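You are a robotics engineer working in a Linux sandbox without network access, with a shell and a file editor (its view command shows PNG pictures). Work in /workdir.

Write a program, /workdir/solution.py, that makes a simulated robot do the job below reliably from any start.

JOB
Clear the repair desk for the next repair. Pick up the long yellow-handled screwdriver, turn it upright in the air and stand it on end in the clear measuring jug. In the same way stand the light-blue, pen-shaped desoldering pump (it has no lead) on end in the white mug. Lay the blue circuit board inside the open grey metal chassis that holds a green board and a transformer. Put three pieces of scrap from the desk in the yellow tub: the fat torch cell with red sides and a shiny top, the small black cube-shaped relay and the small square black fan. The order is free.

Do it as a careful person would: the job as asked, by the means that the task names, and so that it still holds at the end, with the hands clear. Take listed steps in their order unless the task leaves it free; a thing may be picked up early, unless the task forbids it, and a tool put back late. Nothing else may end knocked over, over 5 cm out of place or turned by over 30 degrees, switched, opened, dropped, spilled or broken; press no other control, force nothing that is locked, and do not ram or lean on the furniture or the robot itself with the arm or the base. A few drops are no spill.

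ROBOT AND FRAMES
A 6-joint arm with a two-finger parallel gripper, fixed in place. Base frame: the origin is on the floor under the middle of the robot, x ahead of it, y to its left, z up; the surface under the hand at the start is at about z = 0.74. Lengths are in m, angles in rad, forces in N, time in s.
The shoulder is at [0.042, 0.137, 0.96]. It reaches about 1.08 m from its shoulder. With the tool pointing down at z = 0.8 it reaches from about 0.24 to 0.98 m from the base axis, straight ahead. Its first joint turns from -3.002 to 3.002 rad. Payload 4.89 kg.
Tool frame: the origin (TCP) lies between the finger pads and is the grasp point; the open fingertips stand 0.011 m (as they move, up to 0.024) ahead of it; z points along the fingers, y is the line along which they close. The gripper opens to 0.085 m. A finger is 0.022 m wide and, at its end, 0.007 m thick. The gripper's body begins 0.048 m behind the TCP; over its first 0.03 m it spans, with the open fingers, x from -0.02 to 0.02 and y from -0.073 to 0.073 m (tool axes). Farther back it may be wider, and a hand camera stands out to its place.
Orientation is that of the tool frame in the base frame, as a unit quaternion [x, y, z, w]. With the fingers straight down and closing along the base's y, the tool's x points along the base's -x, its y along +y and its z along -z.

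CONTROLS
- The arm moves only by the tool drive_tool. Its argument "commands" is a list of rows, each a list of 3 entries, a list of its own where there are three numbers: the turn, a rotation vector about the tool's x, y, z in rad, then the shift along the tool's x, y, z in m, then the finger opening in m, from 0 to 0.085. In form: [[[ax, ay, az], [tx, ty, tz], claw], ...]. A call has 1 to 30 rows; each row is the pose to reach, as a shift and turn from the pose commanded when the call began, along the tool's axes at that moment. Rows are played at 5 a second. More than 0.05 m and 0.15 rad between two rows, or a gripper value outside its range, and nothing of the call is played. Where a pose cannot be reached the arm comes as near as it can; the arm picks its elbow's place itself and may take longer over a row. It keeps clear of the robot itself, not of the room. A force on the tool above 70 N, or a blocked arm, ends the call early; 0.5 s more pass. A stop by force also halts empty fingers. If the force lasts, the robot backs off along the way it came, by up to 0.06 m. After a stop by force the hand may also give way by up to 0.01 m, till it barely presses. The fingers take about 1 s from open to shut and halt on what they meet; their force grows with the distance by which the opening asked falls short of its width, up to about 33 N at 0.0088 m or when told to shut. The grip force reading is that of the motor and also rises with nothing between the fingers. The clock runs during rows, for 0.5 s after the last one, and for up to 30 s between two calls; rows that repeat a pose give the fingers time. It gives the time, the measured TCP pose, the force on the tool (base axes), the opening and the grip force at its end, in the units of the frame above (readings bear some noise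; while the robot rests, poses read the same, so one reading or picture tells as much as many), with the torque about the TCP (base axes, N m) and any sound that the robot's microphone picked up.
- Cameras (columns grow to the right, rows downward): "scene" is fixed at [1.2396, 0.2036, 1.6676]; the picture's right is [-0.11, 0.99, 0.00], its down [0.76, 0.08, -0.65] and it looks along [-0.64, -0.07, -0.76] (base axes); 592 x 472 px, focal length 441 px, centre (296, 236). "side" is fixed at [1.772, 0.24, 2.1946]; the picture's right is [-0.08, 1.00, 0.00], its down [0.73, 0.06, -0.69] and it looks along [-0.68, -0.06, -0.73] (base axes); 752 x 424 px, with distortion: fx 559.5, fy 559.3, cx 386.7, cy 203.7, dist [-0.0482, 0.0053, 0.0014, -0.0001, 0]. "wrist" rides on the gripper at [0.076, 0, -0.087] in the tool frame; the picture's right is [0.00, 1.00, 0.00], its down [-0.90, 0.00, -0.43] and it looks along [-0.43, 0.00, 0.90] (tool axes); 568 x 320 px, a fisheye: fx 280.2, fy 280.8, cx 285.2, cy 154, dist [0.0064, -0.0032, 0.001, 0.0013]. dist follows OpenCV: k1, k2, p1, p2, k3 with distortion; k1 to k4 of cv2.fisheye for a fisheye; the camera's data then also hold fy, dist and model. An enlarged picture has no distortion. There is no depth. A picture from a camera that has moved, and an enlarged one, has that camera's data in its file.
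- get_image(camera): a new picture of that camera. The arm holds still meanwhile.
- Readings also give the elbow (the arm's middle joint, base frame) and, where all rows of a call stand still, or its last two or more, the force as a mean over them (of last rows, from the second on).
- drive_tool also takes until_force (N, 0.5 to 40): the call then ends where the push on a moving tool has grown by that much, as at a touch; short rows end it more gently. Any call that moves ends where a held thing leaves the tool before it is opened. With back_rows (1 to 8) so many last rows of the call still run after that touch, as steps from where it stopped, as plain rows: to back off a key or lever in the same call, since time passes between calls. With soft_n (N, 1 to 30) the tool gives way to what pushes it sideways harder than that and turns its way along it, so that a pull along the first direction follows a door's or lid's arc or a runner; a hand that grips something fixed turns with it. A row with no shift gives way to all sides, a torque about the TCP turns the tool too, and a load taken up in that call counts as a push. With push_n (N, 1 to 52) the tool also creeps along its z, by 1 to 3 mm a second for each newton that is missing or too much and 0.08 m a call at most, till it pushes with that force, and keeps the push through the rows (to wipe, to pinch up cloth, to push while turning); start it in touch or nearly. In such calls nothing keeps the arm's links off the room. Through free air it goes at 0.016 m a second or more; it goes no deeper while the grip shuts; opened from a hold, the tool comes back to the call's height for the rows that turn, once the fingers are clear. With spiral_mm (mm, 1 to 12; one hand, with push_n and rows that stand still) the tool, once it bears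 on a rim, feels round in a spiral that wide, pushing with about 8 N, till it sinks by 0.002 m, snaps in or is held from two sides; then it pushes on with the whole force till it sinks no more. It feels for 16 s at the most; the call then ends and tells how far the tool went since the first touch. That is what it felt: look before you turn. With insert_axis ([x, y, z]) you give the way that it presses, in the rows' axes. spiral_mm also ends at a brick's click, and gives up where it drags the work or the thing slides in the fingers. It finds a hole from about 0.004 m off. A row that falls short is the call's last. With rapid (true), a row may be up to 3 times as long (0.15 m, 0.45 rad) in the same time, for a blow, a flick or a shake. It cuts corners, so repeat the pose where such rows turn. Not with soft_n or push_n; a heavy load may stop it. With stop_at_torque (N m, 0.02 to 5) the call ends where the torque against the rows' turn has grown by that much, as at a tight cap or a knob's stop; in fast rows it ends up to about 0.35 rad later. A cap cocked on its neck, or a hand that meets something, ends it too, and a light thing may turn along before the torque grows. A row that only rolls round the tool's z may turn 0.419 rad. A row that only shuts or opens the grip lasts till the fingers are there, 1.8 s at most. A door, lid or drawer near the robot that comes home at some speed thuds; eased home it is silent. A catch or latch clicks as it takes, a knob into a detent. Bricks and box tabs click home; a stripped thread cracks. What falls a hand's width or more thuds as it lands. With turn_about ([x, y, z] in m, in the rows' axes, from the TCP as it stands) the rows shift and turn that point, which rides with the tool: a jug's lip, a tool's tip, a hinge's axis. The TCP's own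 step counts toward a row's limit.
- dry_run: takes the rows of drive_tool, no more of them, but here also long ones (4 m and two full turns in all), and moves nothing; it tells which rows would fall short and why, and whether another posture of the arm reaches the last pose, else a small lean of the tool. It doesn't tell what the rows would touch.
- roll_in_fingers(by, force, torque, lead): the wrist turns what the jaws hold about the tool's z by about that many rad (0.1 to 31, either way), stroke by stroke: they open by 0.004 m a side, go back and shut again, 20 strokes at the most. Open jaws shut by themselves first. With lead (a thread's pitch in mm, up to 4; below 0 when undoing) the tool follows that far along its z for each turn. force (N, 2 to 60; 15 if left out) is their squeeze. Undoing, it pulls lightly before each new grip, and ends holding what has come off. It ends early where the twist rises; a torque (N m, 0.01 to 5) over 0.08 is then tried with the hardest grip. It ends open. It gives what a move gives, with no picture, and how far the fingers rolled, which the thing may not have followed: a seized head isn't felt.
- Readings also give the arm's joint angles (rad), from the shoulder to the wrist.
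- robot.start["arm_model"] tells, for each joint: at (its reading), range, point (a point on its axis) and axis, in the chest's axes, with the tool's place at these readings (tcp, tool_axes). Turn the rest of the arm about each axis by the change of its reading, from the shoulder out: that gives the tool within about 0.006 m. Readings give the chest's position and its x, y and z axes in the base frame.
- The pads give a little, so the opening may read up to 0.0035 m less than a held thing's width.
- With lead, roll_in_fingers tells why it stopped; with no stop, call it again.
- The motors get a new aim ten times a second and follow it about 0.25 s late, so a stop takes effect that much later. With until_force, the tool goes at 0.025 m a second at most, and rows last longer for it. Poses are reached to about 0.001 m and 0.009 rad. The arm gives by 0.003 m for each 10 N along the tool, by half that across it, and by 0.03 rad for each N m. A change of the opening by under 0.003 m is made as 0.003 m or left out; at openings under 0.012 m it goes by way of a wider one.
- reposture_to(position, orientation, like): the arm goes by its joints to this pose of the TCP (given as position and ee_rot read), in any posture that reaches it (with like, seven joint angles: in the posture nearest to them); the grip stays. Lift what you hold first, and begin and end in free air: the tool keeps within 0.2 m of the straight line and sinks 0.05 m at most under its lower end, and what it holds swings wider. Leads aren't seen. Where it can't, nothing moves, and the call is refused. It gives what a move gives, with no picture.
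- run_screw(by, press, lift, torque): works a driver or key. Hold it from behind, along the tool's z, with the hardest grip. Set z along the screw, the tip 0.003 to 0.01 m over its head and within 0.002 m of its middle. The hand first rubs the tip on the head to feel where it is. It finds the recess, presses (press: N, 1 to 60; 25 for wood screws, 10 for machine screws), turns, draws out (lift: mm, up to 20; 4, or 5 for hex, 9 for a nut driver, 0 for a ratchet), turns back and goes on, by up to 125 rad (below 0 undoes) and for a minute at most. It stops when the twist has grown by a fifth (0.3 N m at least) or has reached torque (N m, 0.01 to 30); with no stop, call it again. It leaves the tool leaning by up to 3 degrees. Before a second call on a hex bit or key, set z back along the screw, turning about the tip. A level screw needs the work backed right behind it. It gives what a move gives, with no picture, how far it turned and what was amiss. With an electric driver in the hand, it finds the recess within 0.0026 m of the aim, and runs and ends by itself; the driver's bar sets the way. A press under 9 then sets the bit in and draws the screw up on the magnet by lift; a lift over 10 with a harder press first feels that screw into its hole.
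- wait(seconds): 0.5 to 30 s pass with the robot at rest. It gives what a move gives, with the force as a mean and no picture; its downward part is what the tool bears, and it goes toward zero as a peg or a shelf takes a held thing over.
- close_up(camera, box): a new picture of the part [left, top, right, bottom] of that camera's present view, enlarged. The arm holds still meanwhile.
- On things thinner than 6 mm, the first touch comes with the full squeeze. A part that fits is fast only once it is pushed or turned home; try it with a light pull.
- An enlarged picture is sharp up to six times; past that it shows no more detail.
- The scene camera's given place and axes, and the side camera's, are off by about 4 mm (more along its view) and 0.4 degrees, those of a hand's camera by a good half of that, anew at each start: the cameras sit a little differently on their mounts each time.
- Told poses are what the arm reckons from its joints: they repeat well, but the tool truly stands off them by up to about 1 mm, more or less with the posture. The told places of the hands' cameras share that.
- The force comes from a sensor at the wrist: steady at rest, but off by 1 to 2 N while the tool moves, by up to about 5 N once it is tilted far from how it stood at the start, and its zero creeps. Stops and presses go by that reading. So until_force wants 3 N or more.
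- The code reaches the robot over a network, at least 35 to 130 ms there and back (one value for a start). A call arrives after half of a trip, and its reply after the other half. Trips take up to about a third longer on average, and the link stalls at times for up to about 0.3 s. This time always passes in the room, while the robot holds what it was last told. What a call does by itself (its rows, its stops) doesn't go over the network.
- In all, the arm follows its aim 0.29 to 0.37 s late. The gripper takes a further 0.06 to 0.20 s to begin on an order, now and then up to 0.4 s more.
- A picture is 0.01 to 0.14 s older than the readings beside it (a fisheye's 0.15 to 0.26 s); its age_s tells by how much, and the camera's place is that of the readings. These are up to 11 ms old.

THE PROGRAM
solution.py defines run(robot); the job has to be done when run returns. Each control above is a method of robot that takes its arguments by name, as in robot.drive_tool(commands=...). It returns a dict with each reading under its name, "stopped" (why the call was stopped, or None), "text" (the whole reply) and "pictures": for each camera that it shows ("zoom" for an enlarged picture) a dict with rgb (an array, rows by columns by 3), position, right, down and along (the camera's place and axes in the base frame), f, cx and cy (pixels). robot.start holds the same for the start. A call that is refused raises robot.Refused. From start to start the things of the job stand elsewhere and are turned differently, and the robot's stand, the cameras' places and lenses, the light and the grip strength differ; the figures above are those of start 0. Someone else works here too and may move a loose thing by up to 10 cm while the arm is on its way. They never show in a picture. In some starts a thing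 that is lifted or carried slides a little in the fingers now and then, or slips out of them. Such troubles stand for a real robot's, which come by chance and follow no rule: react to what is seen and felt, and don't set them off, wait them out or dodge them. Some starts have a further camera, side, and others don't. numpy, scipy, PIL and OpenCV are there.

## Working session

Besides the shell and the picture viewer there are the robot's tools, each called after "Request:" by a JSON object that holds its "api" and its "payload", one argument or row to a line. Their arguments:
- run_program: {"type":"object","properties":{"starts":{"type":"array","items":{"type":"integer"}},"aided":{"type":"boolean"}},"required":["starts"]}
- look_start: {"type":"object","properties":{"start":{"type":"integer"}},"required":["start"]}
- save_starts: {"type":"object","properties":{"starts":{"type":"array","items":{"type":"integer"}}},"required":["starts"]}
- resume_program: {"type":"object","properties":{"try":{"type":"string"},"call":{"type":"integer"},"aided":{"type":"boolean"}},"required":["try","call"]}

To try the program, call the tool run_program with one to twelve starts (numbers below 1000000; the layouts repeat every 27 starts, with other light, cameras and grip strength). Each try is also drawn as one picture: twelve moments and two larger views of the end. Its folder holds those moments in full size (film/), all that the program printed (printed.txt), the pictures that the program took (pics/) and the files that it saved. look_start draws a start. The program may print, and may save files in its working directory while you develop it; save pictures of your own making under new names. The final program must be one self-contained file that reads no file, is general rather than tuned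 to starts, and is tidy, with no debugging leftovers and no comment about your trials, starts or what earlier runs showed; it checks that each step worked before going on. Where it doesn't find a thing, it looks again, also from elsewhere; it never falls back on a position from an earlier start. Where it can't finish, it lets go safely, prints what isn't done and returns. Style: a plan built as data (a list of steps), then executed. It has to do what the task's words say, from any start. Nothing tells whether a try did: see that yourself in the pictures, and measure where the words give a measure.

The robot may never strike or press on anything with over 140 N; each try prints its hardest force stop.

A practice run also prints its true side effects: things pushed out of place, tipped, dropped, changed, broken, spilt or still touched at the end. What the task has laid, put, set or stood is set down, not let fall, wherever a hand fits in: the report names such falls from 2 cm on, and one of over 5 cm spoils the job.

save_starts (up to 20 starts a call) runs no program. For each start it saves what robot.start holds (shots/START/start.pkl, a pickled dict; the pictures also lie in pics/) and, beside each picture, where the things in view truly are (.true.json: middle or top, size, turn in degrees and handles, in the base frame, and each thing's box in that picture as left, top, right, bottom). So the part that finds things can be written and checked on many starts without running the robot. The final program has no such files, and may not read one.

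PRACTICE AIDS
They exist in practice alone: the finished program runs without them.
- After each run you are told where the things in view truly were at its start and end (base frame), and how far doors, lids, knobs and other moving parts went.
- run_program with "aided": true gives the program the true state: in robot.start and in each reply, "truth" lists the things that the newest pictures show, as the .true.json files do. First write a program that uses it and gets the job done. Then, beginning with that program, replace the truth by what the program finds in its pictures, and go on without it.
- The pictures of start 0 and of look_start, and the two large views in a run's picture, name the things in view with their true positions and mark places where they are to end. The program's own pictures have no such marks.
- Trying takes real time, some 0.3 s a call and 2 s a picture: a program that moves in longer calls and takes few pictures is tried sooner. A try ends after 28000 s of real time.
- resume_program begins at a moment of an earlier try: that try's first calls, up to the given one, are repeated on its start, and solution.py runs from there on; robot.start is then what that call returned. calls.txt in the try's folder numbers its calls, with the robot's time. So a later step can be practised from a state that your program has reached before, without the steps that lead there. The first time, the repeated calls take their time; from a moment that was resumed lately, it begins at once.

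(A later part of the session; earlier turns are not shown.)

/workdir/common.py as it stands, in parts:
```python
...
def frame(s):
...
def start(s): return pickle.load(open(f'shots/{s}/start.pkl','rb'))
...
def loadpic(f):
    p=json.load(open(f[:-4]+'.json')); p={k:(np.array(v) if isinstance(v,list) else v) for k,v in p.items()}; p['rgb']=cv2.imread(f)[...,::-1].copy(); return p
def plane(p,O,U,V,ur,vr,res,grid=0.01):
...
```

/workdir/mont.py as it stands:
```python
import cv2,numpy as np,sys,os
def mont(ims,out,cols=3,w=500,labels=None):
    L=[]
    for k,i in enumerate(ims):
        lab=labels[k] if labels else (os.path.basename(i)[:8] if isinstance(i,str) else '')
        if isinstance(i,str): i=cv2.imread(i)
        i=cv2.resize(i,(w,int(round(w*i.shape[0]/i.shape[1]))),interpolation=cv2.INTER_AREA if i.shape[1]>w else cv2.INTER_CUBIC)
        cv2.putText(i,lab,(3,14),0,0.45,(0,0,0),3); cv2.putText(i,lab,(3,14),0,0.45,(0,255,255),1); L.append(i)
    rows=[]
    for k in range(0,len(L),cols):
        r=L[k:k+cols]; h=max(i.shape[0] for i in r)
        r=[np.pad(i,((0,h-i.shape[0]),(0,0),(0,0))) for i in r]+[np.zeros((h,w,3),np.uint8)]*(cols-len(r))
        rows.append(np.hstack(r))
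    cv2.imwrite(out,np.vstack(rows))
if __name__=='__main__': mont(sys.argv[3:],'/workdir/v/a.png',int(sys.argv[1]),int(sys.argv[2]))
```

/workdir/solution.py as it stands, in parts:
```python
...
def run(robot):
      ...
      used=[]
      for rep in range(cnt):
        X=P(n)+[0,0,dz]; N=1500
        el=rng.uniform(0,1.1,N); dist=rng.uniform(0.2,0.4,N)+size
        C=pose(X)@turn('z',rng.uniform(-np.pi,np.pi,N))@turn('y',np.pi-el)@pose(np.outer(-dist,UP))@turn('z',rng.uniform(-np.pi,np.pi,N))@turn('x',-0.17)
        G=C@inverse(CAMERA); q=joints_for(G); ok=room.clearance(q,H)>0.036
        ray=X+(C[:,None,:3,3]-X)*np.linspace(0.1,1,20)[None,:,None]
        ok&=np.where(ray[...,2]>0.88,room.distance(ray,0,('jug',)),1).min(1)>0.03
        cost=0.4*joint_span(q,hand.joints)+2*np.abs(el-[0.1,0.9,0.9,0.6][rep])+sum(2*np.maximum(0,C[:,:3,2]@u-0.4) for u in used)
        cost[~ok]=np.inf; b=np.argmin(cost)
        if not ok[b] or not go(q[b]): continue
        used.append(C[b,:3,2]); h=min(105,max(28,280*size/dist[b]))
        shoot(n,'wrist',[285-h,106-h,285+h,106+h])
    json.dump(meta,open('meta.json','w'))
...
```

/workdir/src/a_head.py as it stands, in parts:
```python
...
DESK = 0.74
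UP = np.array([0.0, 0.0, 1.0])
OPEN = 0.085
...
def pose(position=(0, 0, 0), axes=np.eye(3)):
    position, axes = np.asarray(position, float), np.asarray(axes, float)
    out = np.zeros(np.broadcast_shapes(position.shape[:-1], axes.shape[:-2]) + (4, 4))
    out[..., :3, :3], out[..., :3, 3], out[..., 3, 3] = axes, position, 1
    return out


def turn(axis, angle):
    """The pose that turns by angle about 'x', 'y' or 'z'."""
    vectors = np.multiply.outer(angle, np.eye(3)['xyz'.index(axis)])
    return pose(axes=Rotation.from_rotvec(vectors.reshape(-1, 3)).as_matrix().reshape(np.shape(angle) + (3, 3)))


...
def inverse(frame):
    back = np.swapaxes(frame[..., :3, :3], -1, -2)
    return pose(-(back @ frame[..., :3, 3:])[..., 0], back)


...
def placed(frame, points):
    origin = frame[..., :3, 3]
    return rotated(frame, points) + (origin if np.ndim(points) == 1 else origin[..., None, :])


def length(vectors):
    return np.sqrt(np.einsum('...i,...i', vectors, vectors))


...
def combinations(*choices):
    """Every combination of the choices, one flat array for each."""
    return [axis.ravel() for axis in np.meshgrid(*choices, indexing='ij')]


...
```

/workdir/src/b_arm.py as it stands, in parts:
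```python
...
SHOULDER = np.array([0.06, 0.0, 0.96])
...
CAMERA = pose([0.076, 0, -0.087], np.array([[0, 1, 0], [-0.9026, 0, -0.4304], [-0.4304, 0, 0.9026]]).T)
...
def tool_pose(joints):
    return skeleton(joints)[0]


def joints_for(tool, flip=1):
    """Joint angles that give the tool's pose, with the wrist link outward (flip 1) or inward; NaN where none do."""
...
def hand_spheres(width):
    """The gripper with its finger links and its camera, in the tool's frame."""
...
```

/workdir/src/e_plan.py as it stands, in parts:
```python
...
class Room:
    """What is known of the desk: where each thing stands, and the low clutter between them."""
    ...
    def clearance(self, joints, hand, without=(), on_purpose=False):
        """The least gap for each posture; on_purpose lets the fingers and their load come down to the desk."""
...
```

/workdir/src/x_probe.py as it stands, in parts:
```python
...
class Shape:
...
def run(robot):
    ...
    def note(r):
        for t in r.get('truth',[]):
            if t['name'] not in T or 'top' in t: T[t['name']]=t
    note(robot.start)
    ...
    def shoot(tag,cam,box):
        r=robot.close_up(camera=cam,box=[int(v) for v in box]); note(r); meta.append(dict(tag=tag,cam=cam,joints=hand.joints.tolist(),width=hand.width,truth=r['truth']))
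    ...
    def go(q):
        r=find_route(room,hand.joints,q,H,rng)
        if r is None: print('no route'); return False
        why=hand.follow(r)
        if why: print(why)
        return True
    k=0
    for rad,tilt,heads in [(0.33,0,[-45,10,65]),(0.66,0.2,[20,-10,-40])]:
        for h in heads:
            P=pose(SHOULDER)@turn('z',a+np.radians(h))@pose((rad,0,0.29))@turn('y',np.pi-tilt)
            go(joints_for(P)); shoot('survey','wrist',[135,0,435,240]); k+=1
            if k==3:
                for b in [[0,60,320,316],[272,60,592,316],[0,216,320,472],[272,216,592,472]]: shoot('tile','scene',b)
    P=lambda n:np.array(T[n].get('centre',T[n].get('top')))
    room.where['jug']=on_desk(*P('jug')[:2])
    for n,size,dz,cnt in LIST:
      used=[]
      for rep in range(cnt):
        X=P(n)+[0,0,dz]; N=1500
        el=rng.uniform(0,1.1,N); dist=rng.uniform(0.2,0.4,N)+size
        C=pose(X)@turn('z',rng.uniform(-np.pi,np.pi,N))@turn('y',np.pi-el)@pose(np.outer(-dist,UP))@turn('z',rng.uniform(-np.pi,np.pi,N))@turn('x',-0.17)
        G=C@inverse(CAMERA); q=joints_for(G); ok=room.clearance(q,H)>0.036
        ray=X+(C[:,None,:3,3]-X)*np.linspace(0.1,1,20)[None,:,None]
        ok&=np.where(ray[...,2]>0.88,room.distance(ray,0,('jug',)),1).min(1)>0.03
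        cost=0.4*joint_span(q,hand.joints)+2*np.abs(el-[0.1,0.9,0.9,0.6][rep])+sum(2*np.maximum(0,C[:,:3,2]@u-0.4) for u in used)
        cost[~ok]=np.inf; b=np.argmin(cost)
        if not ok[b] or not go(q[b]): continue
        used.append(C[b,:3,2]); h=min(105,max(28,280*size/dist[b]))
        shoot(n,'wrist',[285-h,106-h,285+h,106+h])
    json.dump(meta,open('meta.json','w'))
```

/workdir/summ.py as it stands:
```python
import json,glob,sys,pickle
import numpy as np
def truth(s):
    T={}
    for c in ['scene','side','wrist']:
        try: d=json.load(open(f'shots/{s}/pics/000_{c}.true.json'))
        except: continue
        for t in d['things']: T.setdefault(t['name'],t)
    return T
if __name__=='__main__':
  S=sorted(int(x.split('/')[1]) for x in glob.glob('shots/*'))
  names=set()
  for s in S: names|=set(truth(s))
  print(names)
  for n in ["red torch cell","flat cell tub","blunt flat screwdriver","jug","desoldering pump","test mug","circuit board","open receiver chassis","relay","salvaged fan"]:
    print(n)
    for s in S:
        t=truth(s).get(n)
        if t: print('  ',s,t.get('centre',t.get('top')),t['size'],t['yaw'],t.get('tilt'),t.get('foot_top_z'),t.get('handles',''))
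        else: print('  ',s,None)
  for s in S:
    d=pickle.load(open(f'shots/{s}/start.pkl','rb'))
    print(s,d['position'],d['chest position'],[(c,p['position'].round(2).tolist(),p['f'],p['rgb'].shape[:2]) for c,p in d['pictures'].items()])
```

View /workdir/v/a.png

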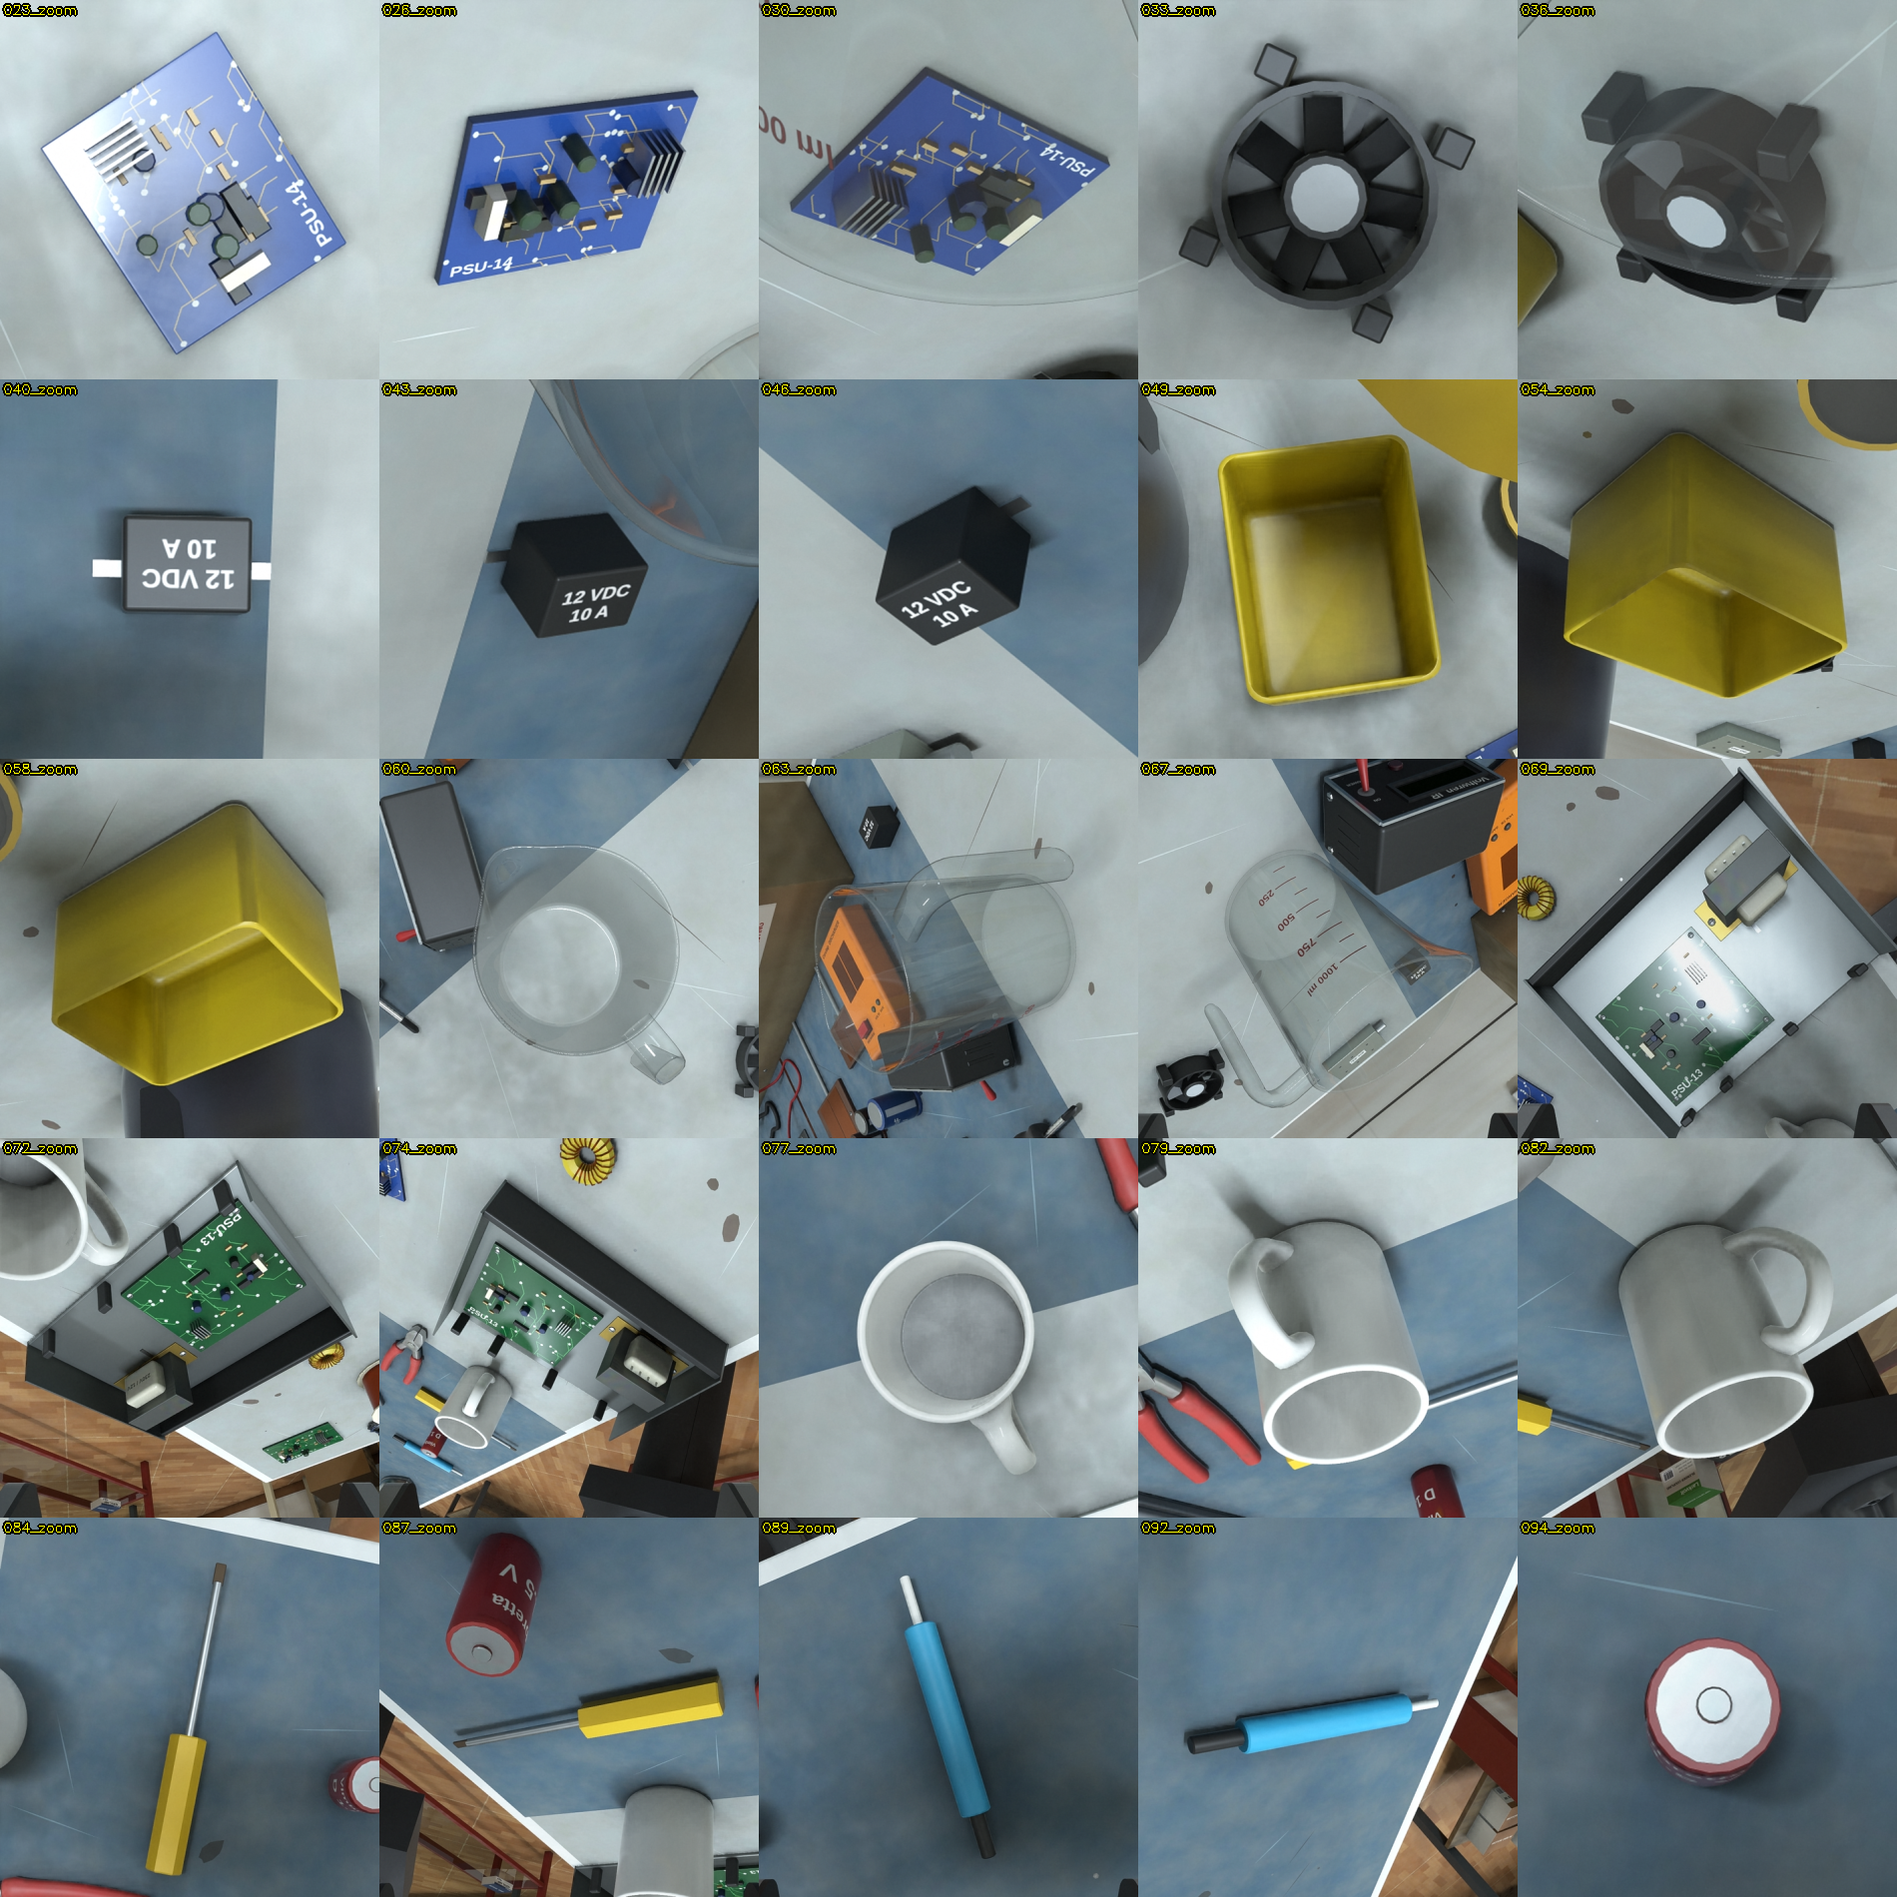

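```bash
cd /workdir; cat > tmp.py <<'E'
from common import *
D='runs/005_start25/pics/'
def fr(x,y,yaw):
    a=np.radians(yaw); return np.array([x,y,0.74]),np.array([np.cos(a),np.sin(a),0]),np.array([-np.sin(a),np.cos(a),0])
Z=np.array([0,0,1.])
def top(f,F,z,hx,hy,res): O,X,Y=fr(*F); return plane(loadpic(D+f+'_zoom.png'),O+z*Z,X,-Y,(-hx,hx),(-hy,hy),res)
def side(f,F,xr,zr,res,y=0): O,X,Y=fr(*F); return plane(loadpic(D+f+'_zoom.png'),O+y*Y,X,-Z,xr,zr,res)
ch=(0.513,0.089,-130); jug=(0.638,0.452,-45); tub=(0.892,0.25,137); mug=(0.373,0.256,-31)
A=[top('069',ch,0.004,.16,.13,.0005),top('069',ch,0.05,.16,.13,.0005),top('060',jug,.145,.11,.104,.0004)]
B=[side('067',jug,(-.08,.12),(-.16,.01),.0005),top('049',tub,.08,.08,.068,.0004),side('082',mug,(-.05,.09),(-.12,.016),.0004),top('023',(0.706,0.257,157),.002,.051,.051,.0003),top('033',(0.824,0.387,-175),.02,.04,.0425,.00025)]
C=[top('084',(0.254,0.339,-135),.0105,.11,.03,.0003),top('089',(0.053,0.536,-137),.0095,.1,.03,.0003),top('040',(0.715,0.633,136),.024,.03,.02,.0002)]
rows=[np.hstack([i[:min(j.shape[0] for j in r)] for i in r]) for r in (A,B,C)]; w=max(r.shape[1] for r in rows)
cv2.imwrite('v/a.png',np.vstack([np.pad(r,((0,0),(0,w-r.shape[1]),(0,0))) for r in rows]))
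E
python3 tmp.py
```

```text
(no output)
```

View /workdir/v/a.png

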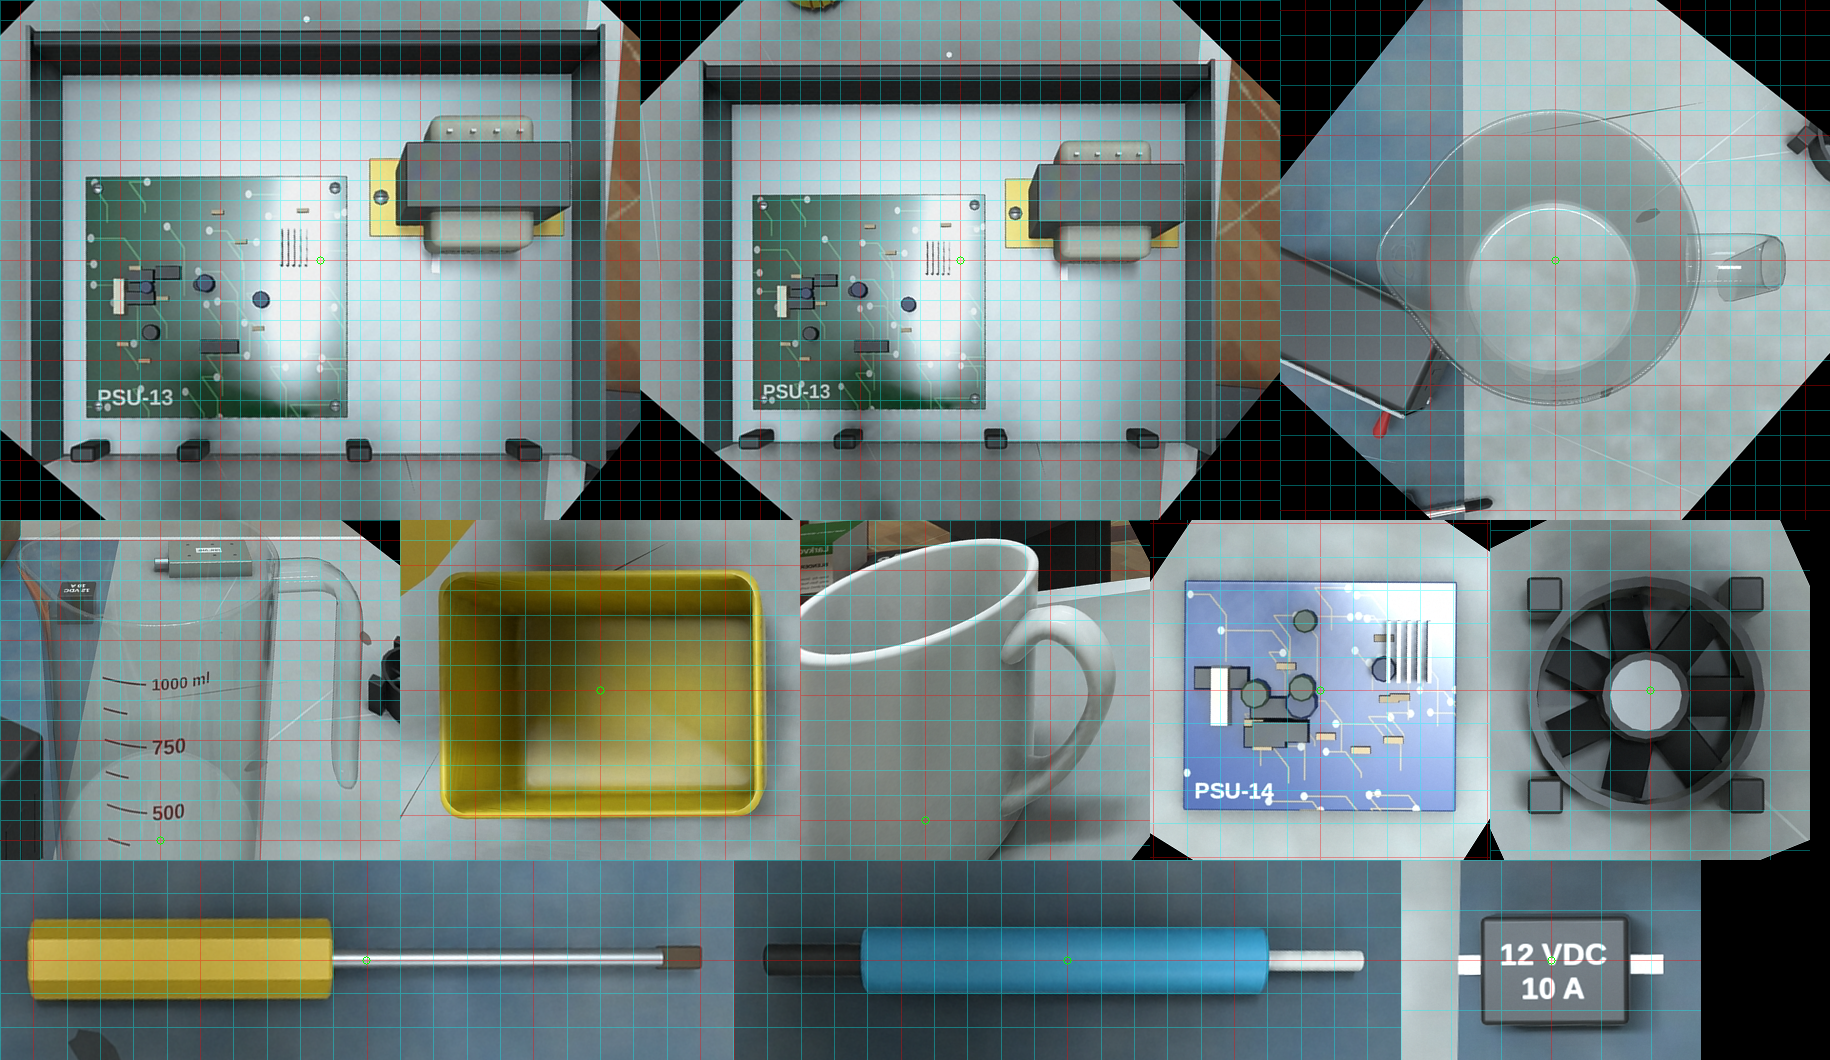

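```bash
cd /workdir
python3 mont.py 5 380 $(ls runs/005_start25/pics/*zoom.png | head -10)
sed -i 's/^LIST=.*/LIST=[("circuit board",.09,0,1),("salvaged fan",.08,0,1),("relay",.06,0,1),("jug",.12,.07,1),("test mug",.09,.04,1)]/; s/\[0.1,0.9,0.9,0.6\]/[0.5]/' solution.py
```

```text
(no output)
```

View /workdir/v/a.png

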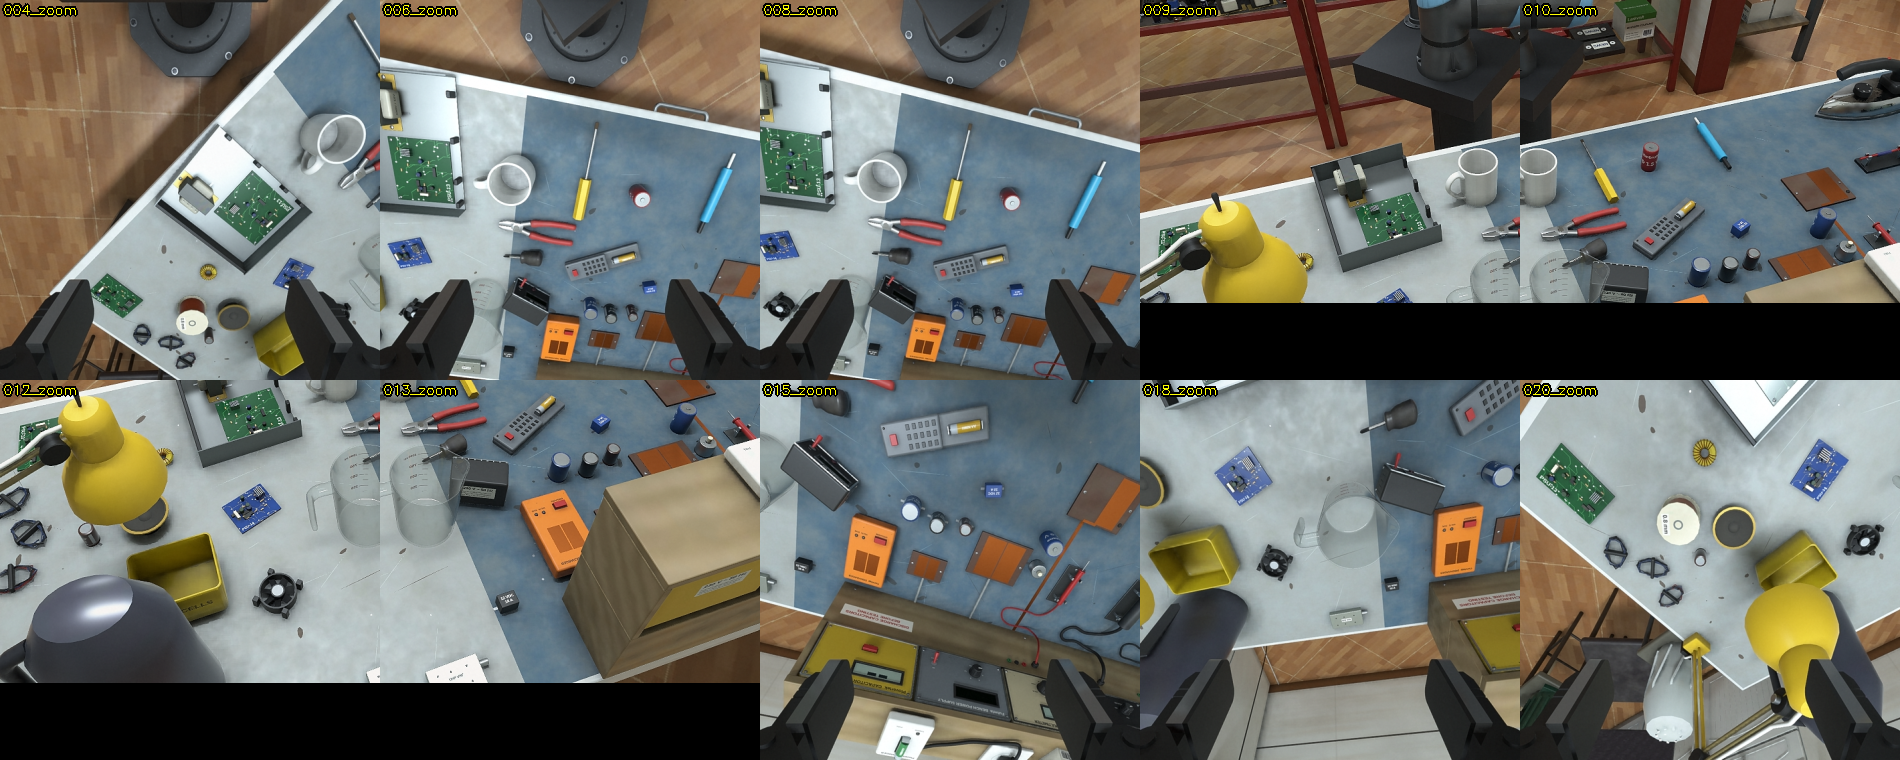

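```bash
cd /workdir; cat > src/x_survey.py <<'E'
class View:
    def __init__(self, shot):
        self.rgb = shot['rgb']
        self.frame = pose(shot['position'], np.stack([shot['right'], shot['down'], shot['along']], -1))
        self.focus, self.centre = shot['f'], np.array([shot['cx'], shot['cy']])
    def pixels(self, points):
        local = placed(inverse(self.frame), points)
        return self.centre + self.focus * local[..., :2] / np.maximum(local[..., 2:], 1e-3)

def desk_points(view):
    """Points, 2 cm apart, of the part of the desk that lies within reach."""
    x, y = np.meshgrid(*[np.arange(-1.1, 1.2, 0.02)] * 2, indexing='ij')
    points = np.stack([x, y, 0 * x + DESK], -1)
    at = view.pixels(points).astype(np.float32)
    red, _, blue = np.moveaxis(cv2.remap(cv2.blur(view.rgb, (5, 5)), at[..., 0], at[..., 1], cv2.INTER_LINEAR), -1, 0)
    near = length(points[..., :2] - SHOULDER[:2]) < 1.08
    patches, _ = ndimage.label(ndimage.binary_opening(near & (blue > 0.92 * red) & (blue > 85), np.ones((2, 2))))
    largest = np.argwhere(patches == 1 + np.bincount(patches.ravel())[1:].argmax())
    hull = cv2.fillConvexPoly(np.zeros(x.shape, np.uint8), cv2.convexHull(largest[:, ::-1].astype(np.int32)), 1)
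    return points[near & (hull > 0)]

def survey_postures(desk, count=9):
    ring, heading = combinations(np.arange(3), np.radians(np.arange(-130, 131, 10)))
    reach, tilt = np.array([0.45, 0.56, 0.66])[ring], np.array([-0.35, -0.15, 0.05])[ring]
    tools = pose(SHOULDER) @ turn('z', heading) @ pose(np.outer(reach, (1, 0, 0)) + 0.29 * UP) @ turn('y', np.pi - tilt)
    joints = joints_for(tools)
    free = Room().clearance(joints, hand_spheres(OPEN)) > 0.02
    local = placed(inverse(tools @ CAMERA), desk)
    across, down = local[..., 0] / local[..., 2], local[..., 1] / local[..., 2]
    seen = (local[..., 2] > 0) & (np.abs(across) < 0.55) & (down > -0.7) & (down < 0.15)
    wanted, chosen = 1 / (1 + (length(desk - desk.mean(0)) / 0.45) ** 4), []
    while len(chosen) < count and free.any():
        chosen.append(np.argmax((seen @ wanted + 1) * free))
        wanted[seen[chosen[-1]]] *= 0.5
        free &= length(tools[:, :3, 3] - tools[chosen[-1], :3, 3]) > 0.14
    return joints[sorted(chosen, key=lambda k: heading[k])]
E
cat > tmp.py <<'E'
exec(''.join(open(f'src/{f}.py').read() for f in ['a_head','b_arm','c_solid','e_plan','x_survey']))
from common import start,truth,frame
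for s in range(27):
    d=desk_points(View(start(s)['pictures']['scene'])); q=survey_postures(d); T={**truth(s+27),**truth(s)}
    N=["red torch cell","flat cell tub","blunt flat screwdriver","jug","desoldering pump","test mug","circuit board","open receiver chassis","relay","salvaged fan"]
    X=np.array([T[n].get('centre',T[n].get('top')) for n in N if n in T])
    l=placed(inverse(tool_pose(q)@CAMERA),X); a,dn=l[...,0]/l[...,2],l[...,1]/l[...,2]
    R,t=frame(s) or (np.eye(3),np.array([0,.1,0])); dd=(d-t)@R
    print(s,len(d),dd.min(0)[:2].round(2),dd.max(0)[:2].round(2),((abs(a)<.6)&(dn>-.75)&((dn<.15)|((abs(a)<.3)&(dn<.45)))).sum(0))
E
python3 tmp.py
python3 - <<'E'
s=open('/workdir/src/x_probe.py').read()
a=s.index("    k=0\n"); b=s.index("    P=lambda n")
s=s[:a]+'''    Q=survey_postures(desk_points(View(robot.start['pictures']['scene'])))
    if abs(Q[-1,0]-hand.joints[0])<abs(Q[0,0]-hand.joints[0]): Q=Q[::-1]
    for q in Q:
        go(q); shoot('survey','wrist',[135,0,435,240])
    for b in [[0,60,320,316],[272,60,592,316],[0,216,320,472],[272,216,592,472]]: shoot('tile','scene',b)
'''+s[b:]
s=s.replace("if t['name'] not in T or 'top' in t:","if t['name'] not in T or 'top' in t:").replace("      used=[]\n","      used=[]\n      if n not in T: continue\n").replace("print(why)","print(why,hand.reading['text'][-400:])")
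open('/workdir/src/x_probe.py','w').write(s)
E
(cat src/a_head.py src/b_arm.py src/c_solid.py src/e_plan.py src/f_hand.py src/x_frames.py src/x_survey.py src/x_probe.py; echo 'LIST=[("circuit board",.09,0,1),("relay",.06,0,1),("jug",.12,.07,1)]') | sed 's/\[0.1,0.9,0.9,0.6\]/[0.5]/' > solution.py
```

```text
0 2966 [ 0.12 -0.62] [1.02 0.96] [2 5 5 7 3 3 1 4 3 4]
1 2539 [ 0.1  -0.59] [0.99 0.89] [5 4 5 6 3 3 2 5 4 3]
2 2442 [ 0.18 -0.58] [0.99 0.85] [3 5 5 6 3 5 4 3 3 5]
3 2264 [ 0.1 -0.6] [0.98 0.76] [3 6 4 7 2 5 3 5 5 4]
4 2739 [ 0.18 -0.6 ] [0.98 0.98] [1 5 4 5 3 4 4 3 3 3]
5 2539 [ 0.17 -0.59] [0.99 0.87] [2 4 5 7 4 5 3 4 5 5]
6 2697 [ 0.16 -0.63] [1.   0.85] [2 5 3 5 2 3 4 4 5 2]
7 2366 [ 0.18 -0.68] [0.98 0.78] [1 7 4 6 2 6 4 4 5 3]
8 3534 [ 0.11 -0.59] [0.99 1.41] [3 2 4 5 2 3 3 2 2 2]
9 2567 [ 0.11 -0.81] [0.99 0.67] [4 4 4 7 2 4 3 6 4 3]
10 2754 [ 0.11 -0.82] [0.99 0.75] [4 4 5 5 1 5 3 5 1 3]
11 2802 [ 0.18 -0.59] [0.99 1.11] [4 4 2 5 2 4 3 3 3 3]
12 2911 [ 0.18 -0.59] [1.01 1.15] [5 3 4 6 5 5 3 3 2 2]
13 2517 [ 0.05 -0.4 ] [1.   1.03] [6 4 5 6 4 3 3 4 3 3]
14 2313 [ 0.18 -0.6 ] [1.   0.68] [1 7 2 7 3 4 5 3 5 3]
15 2378 [ 0.07 -0.58] [1.   0.79] [4 4 4 5 2 4 2 4 2 3]
16 2467 [ 0.17 -0.63] [1.01 0.71] [2 7 3 5 1 3 4 4 6 4]
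17 2648 [ 0.09 -0.61] [1.   0.89] [5 3 5 6 3 3 4 4 3 3]
18 3257 [ 0.17 -0.57] [0.97 1.31] [2 4 4 6 3 4 3 2 2 3]
19 2513 [ 0.15 -0.61] [0.97 1.05] [4 4 5 5 4 4 3 3 3 5]
20 2604 [ 0.14 -0.57] [0.99 1.11] [5 3 4 5 4 5 3 4 3 2]
21 2849 [ 0.18 -0.59] [0.98 1.13] [4 6 5 4 3 1 4 1 3]
22 2168 [ 0.12 -0.36] [1.01 0.99] [3 4 5 7 3 5 3 2 3 4]
23 2329 [ 0.13 -0.59] [1.03 0.71] [5 6 2 6 2 3 4 4 5 3]
24 2463 [ 0.18 -0.6 ] [1.01 0.76] [3 4 2 5 4 2 3 3 4 3]
25 2202 [ 0.15 -0.35] [0.99 1.11] [5 1 5 6 5 5 3 3 3 3]
26 2075 [ 0.19 -0.59] [0.97 0.67] [3 4 3 5 3 4 3 4 3 3]
```

```bash
cd /workdir; sed -i 's/count=9/count=10/' solution.py src/x_survey.py
```

```text
(no output)
```

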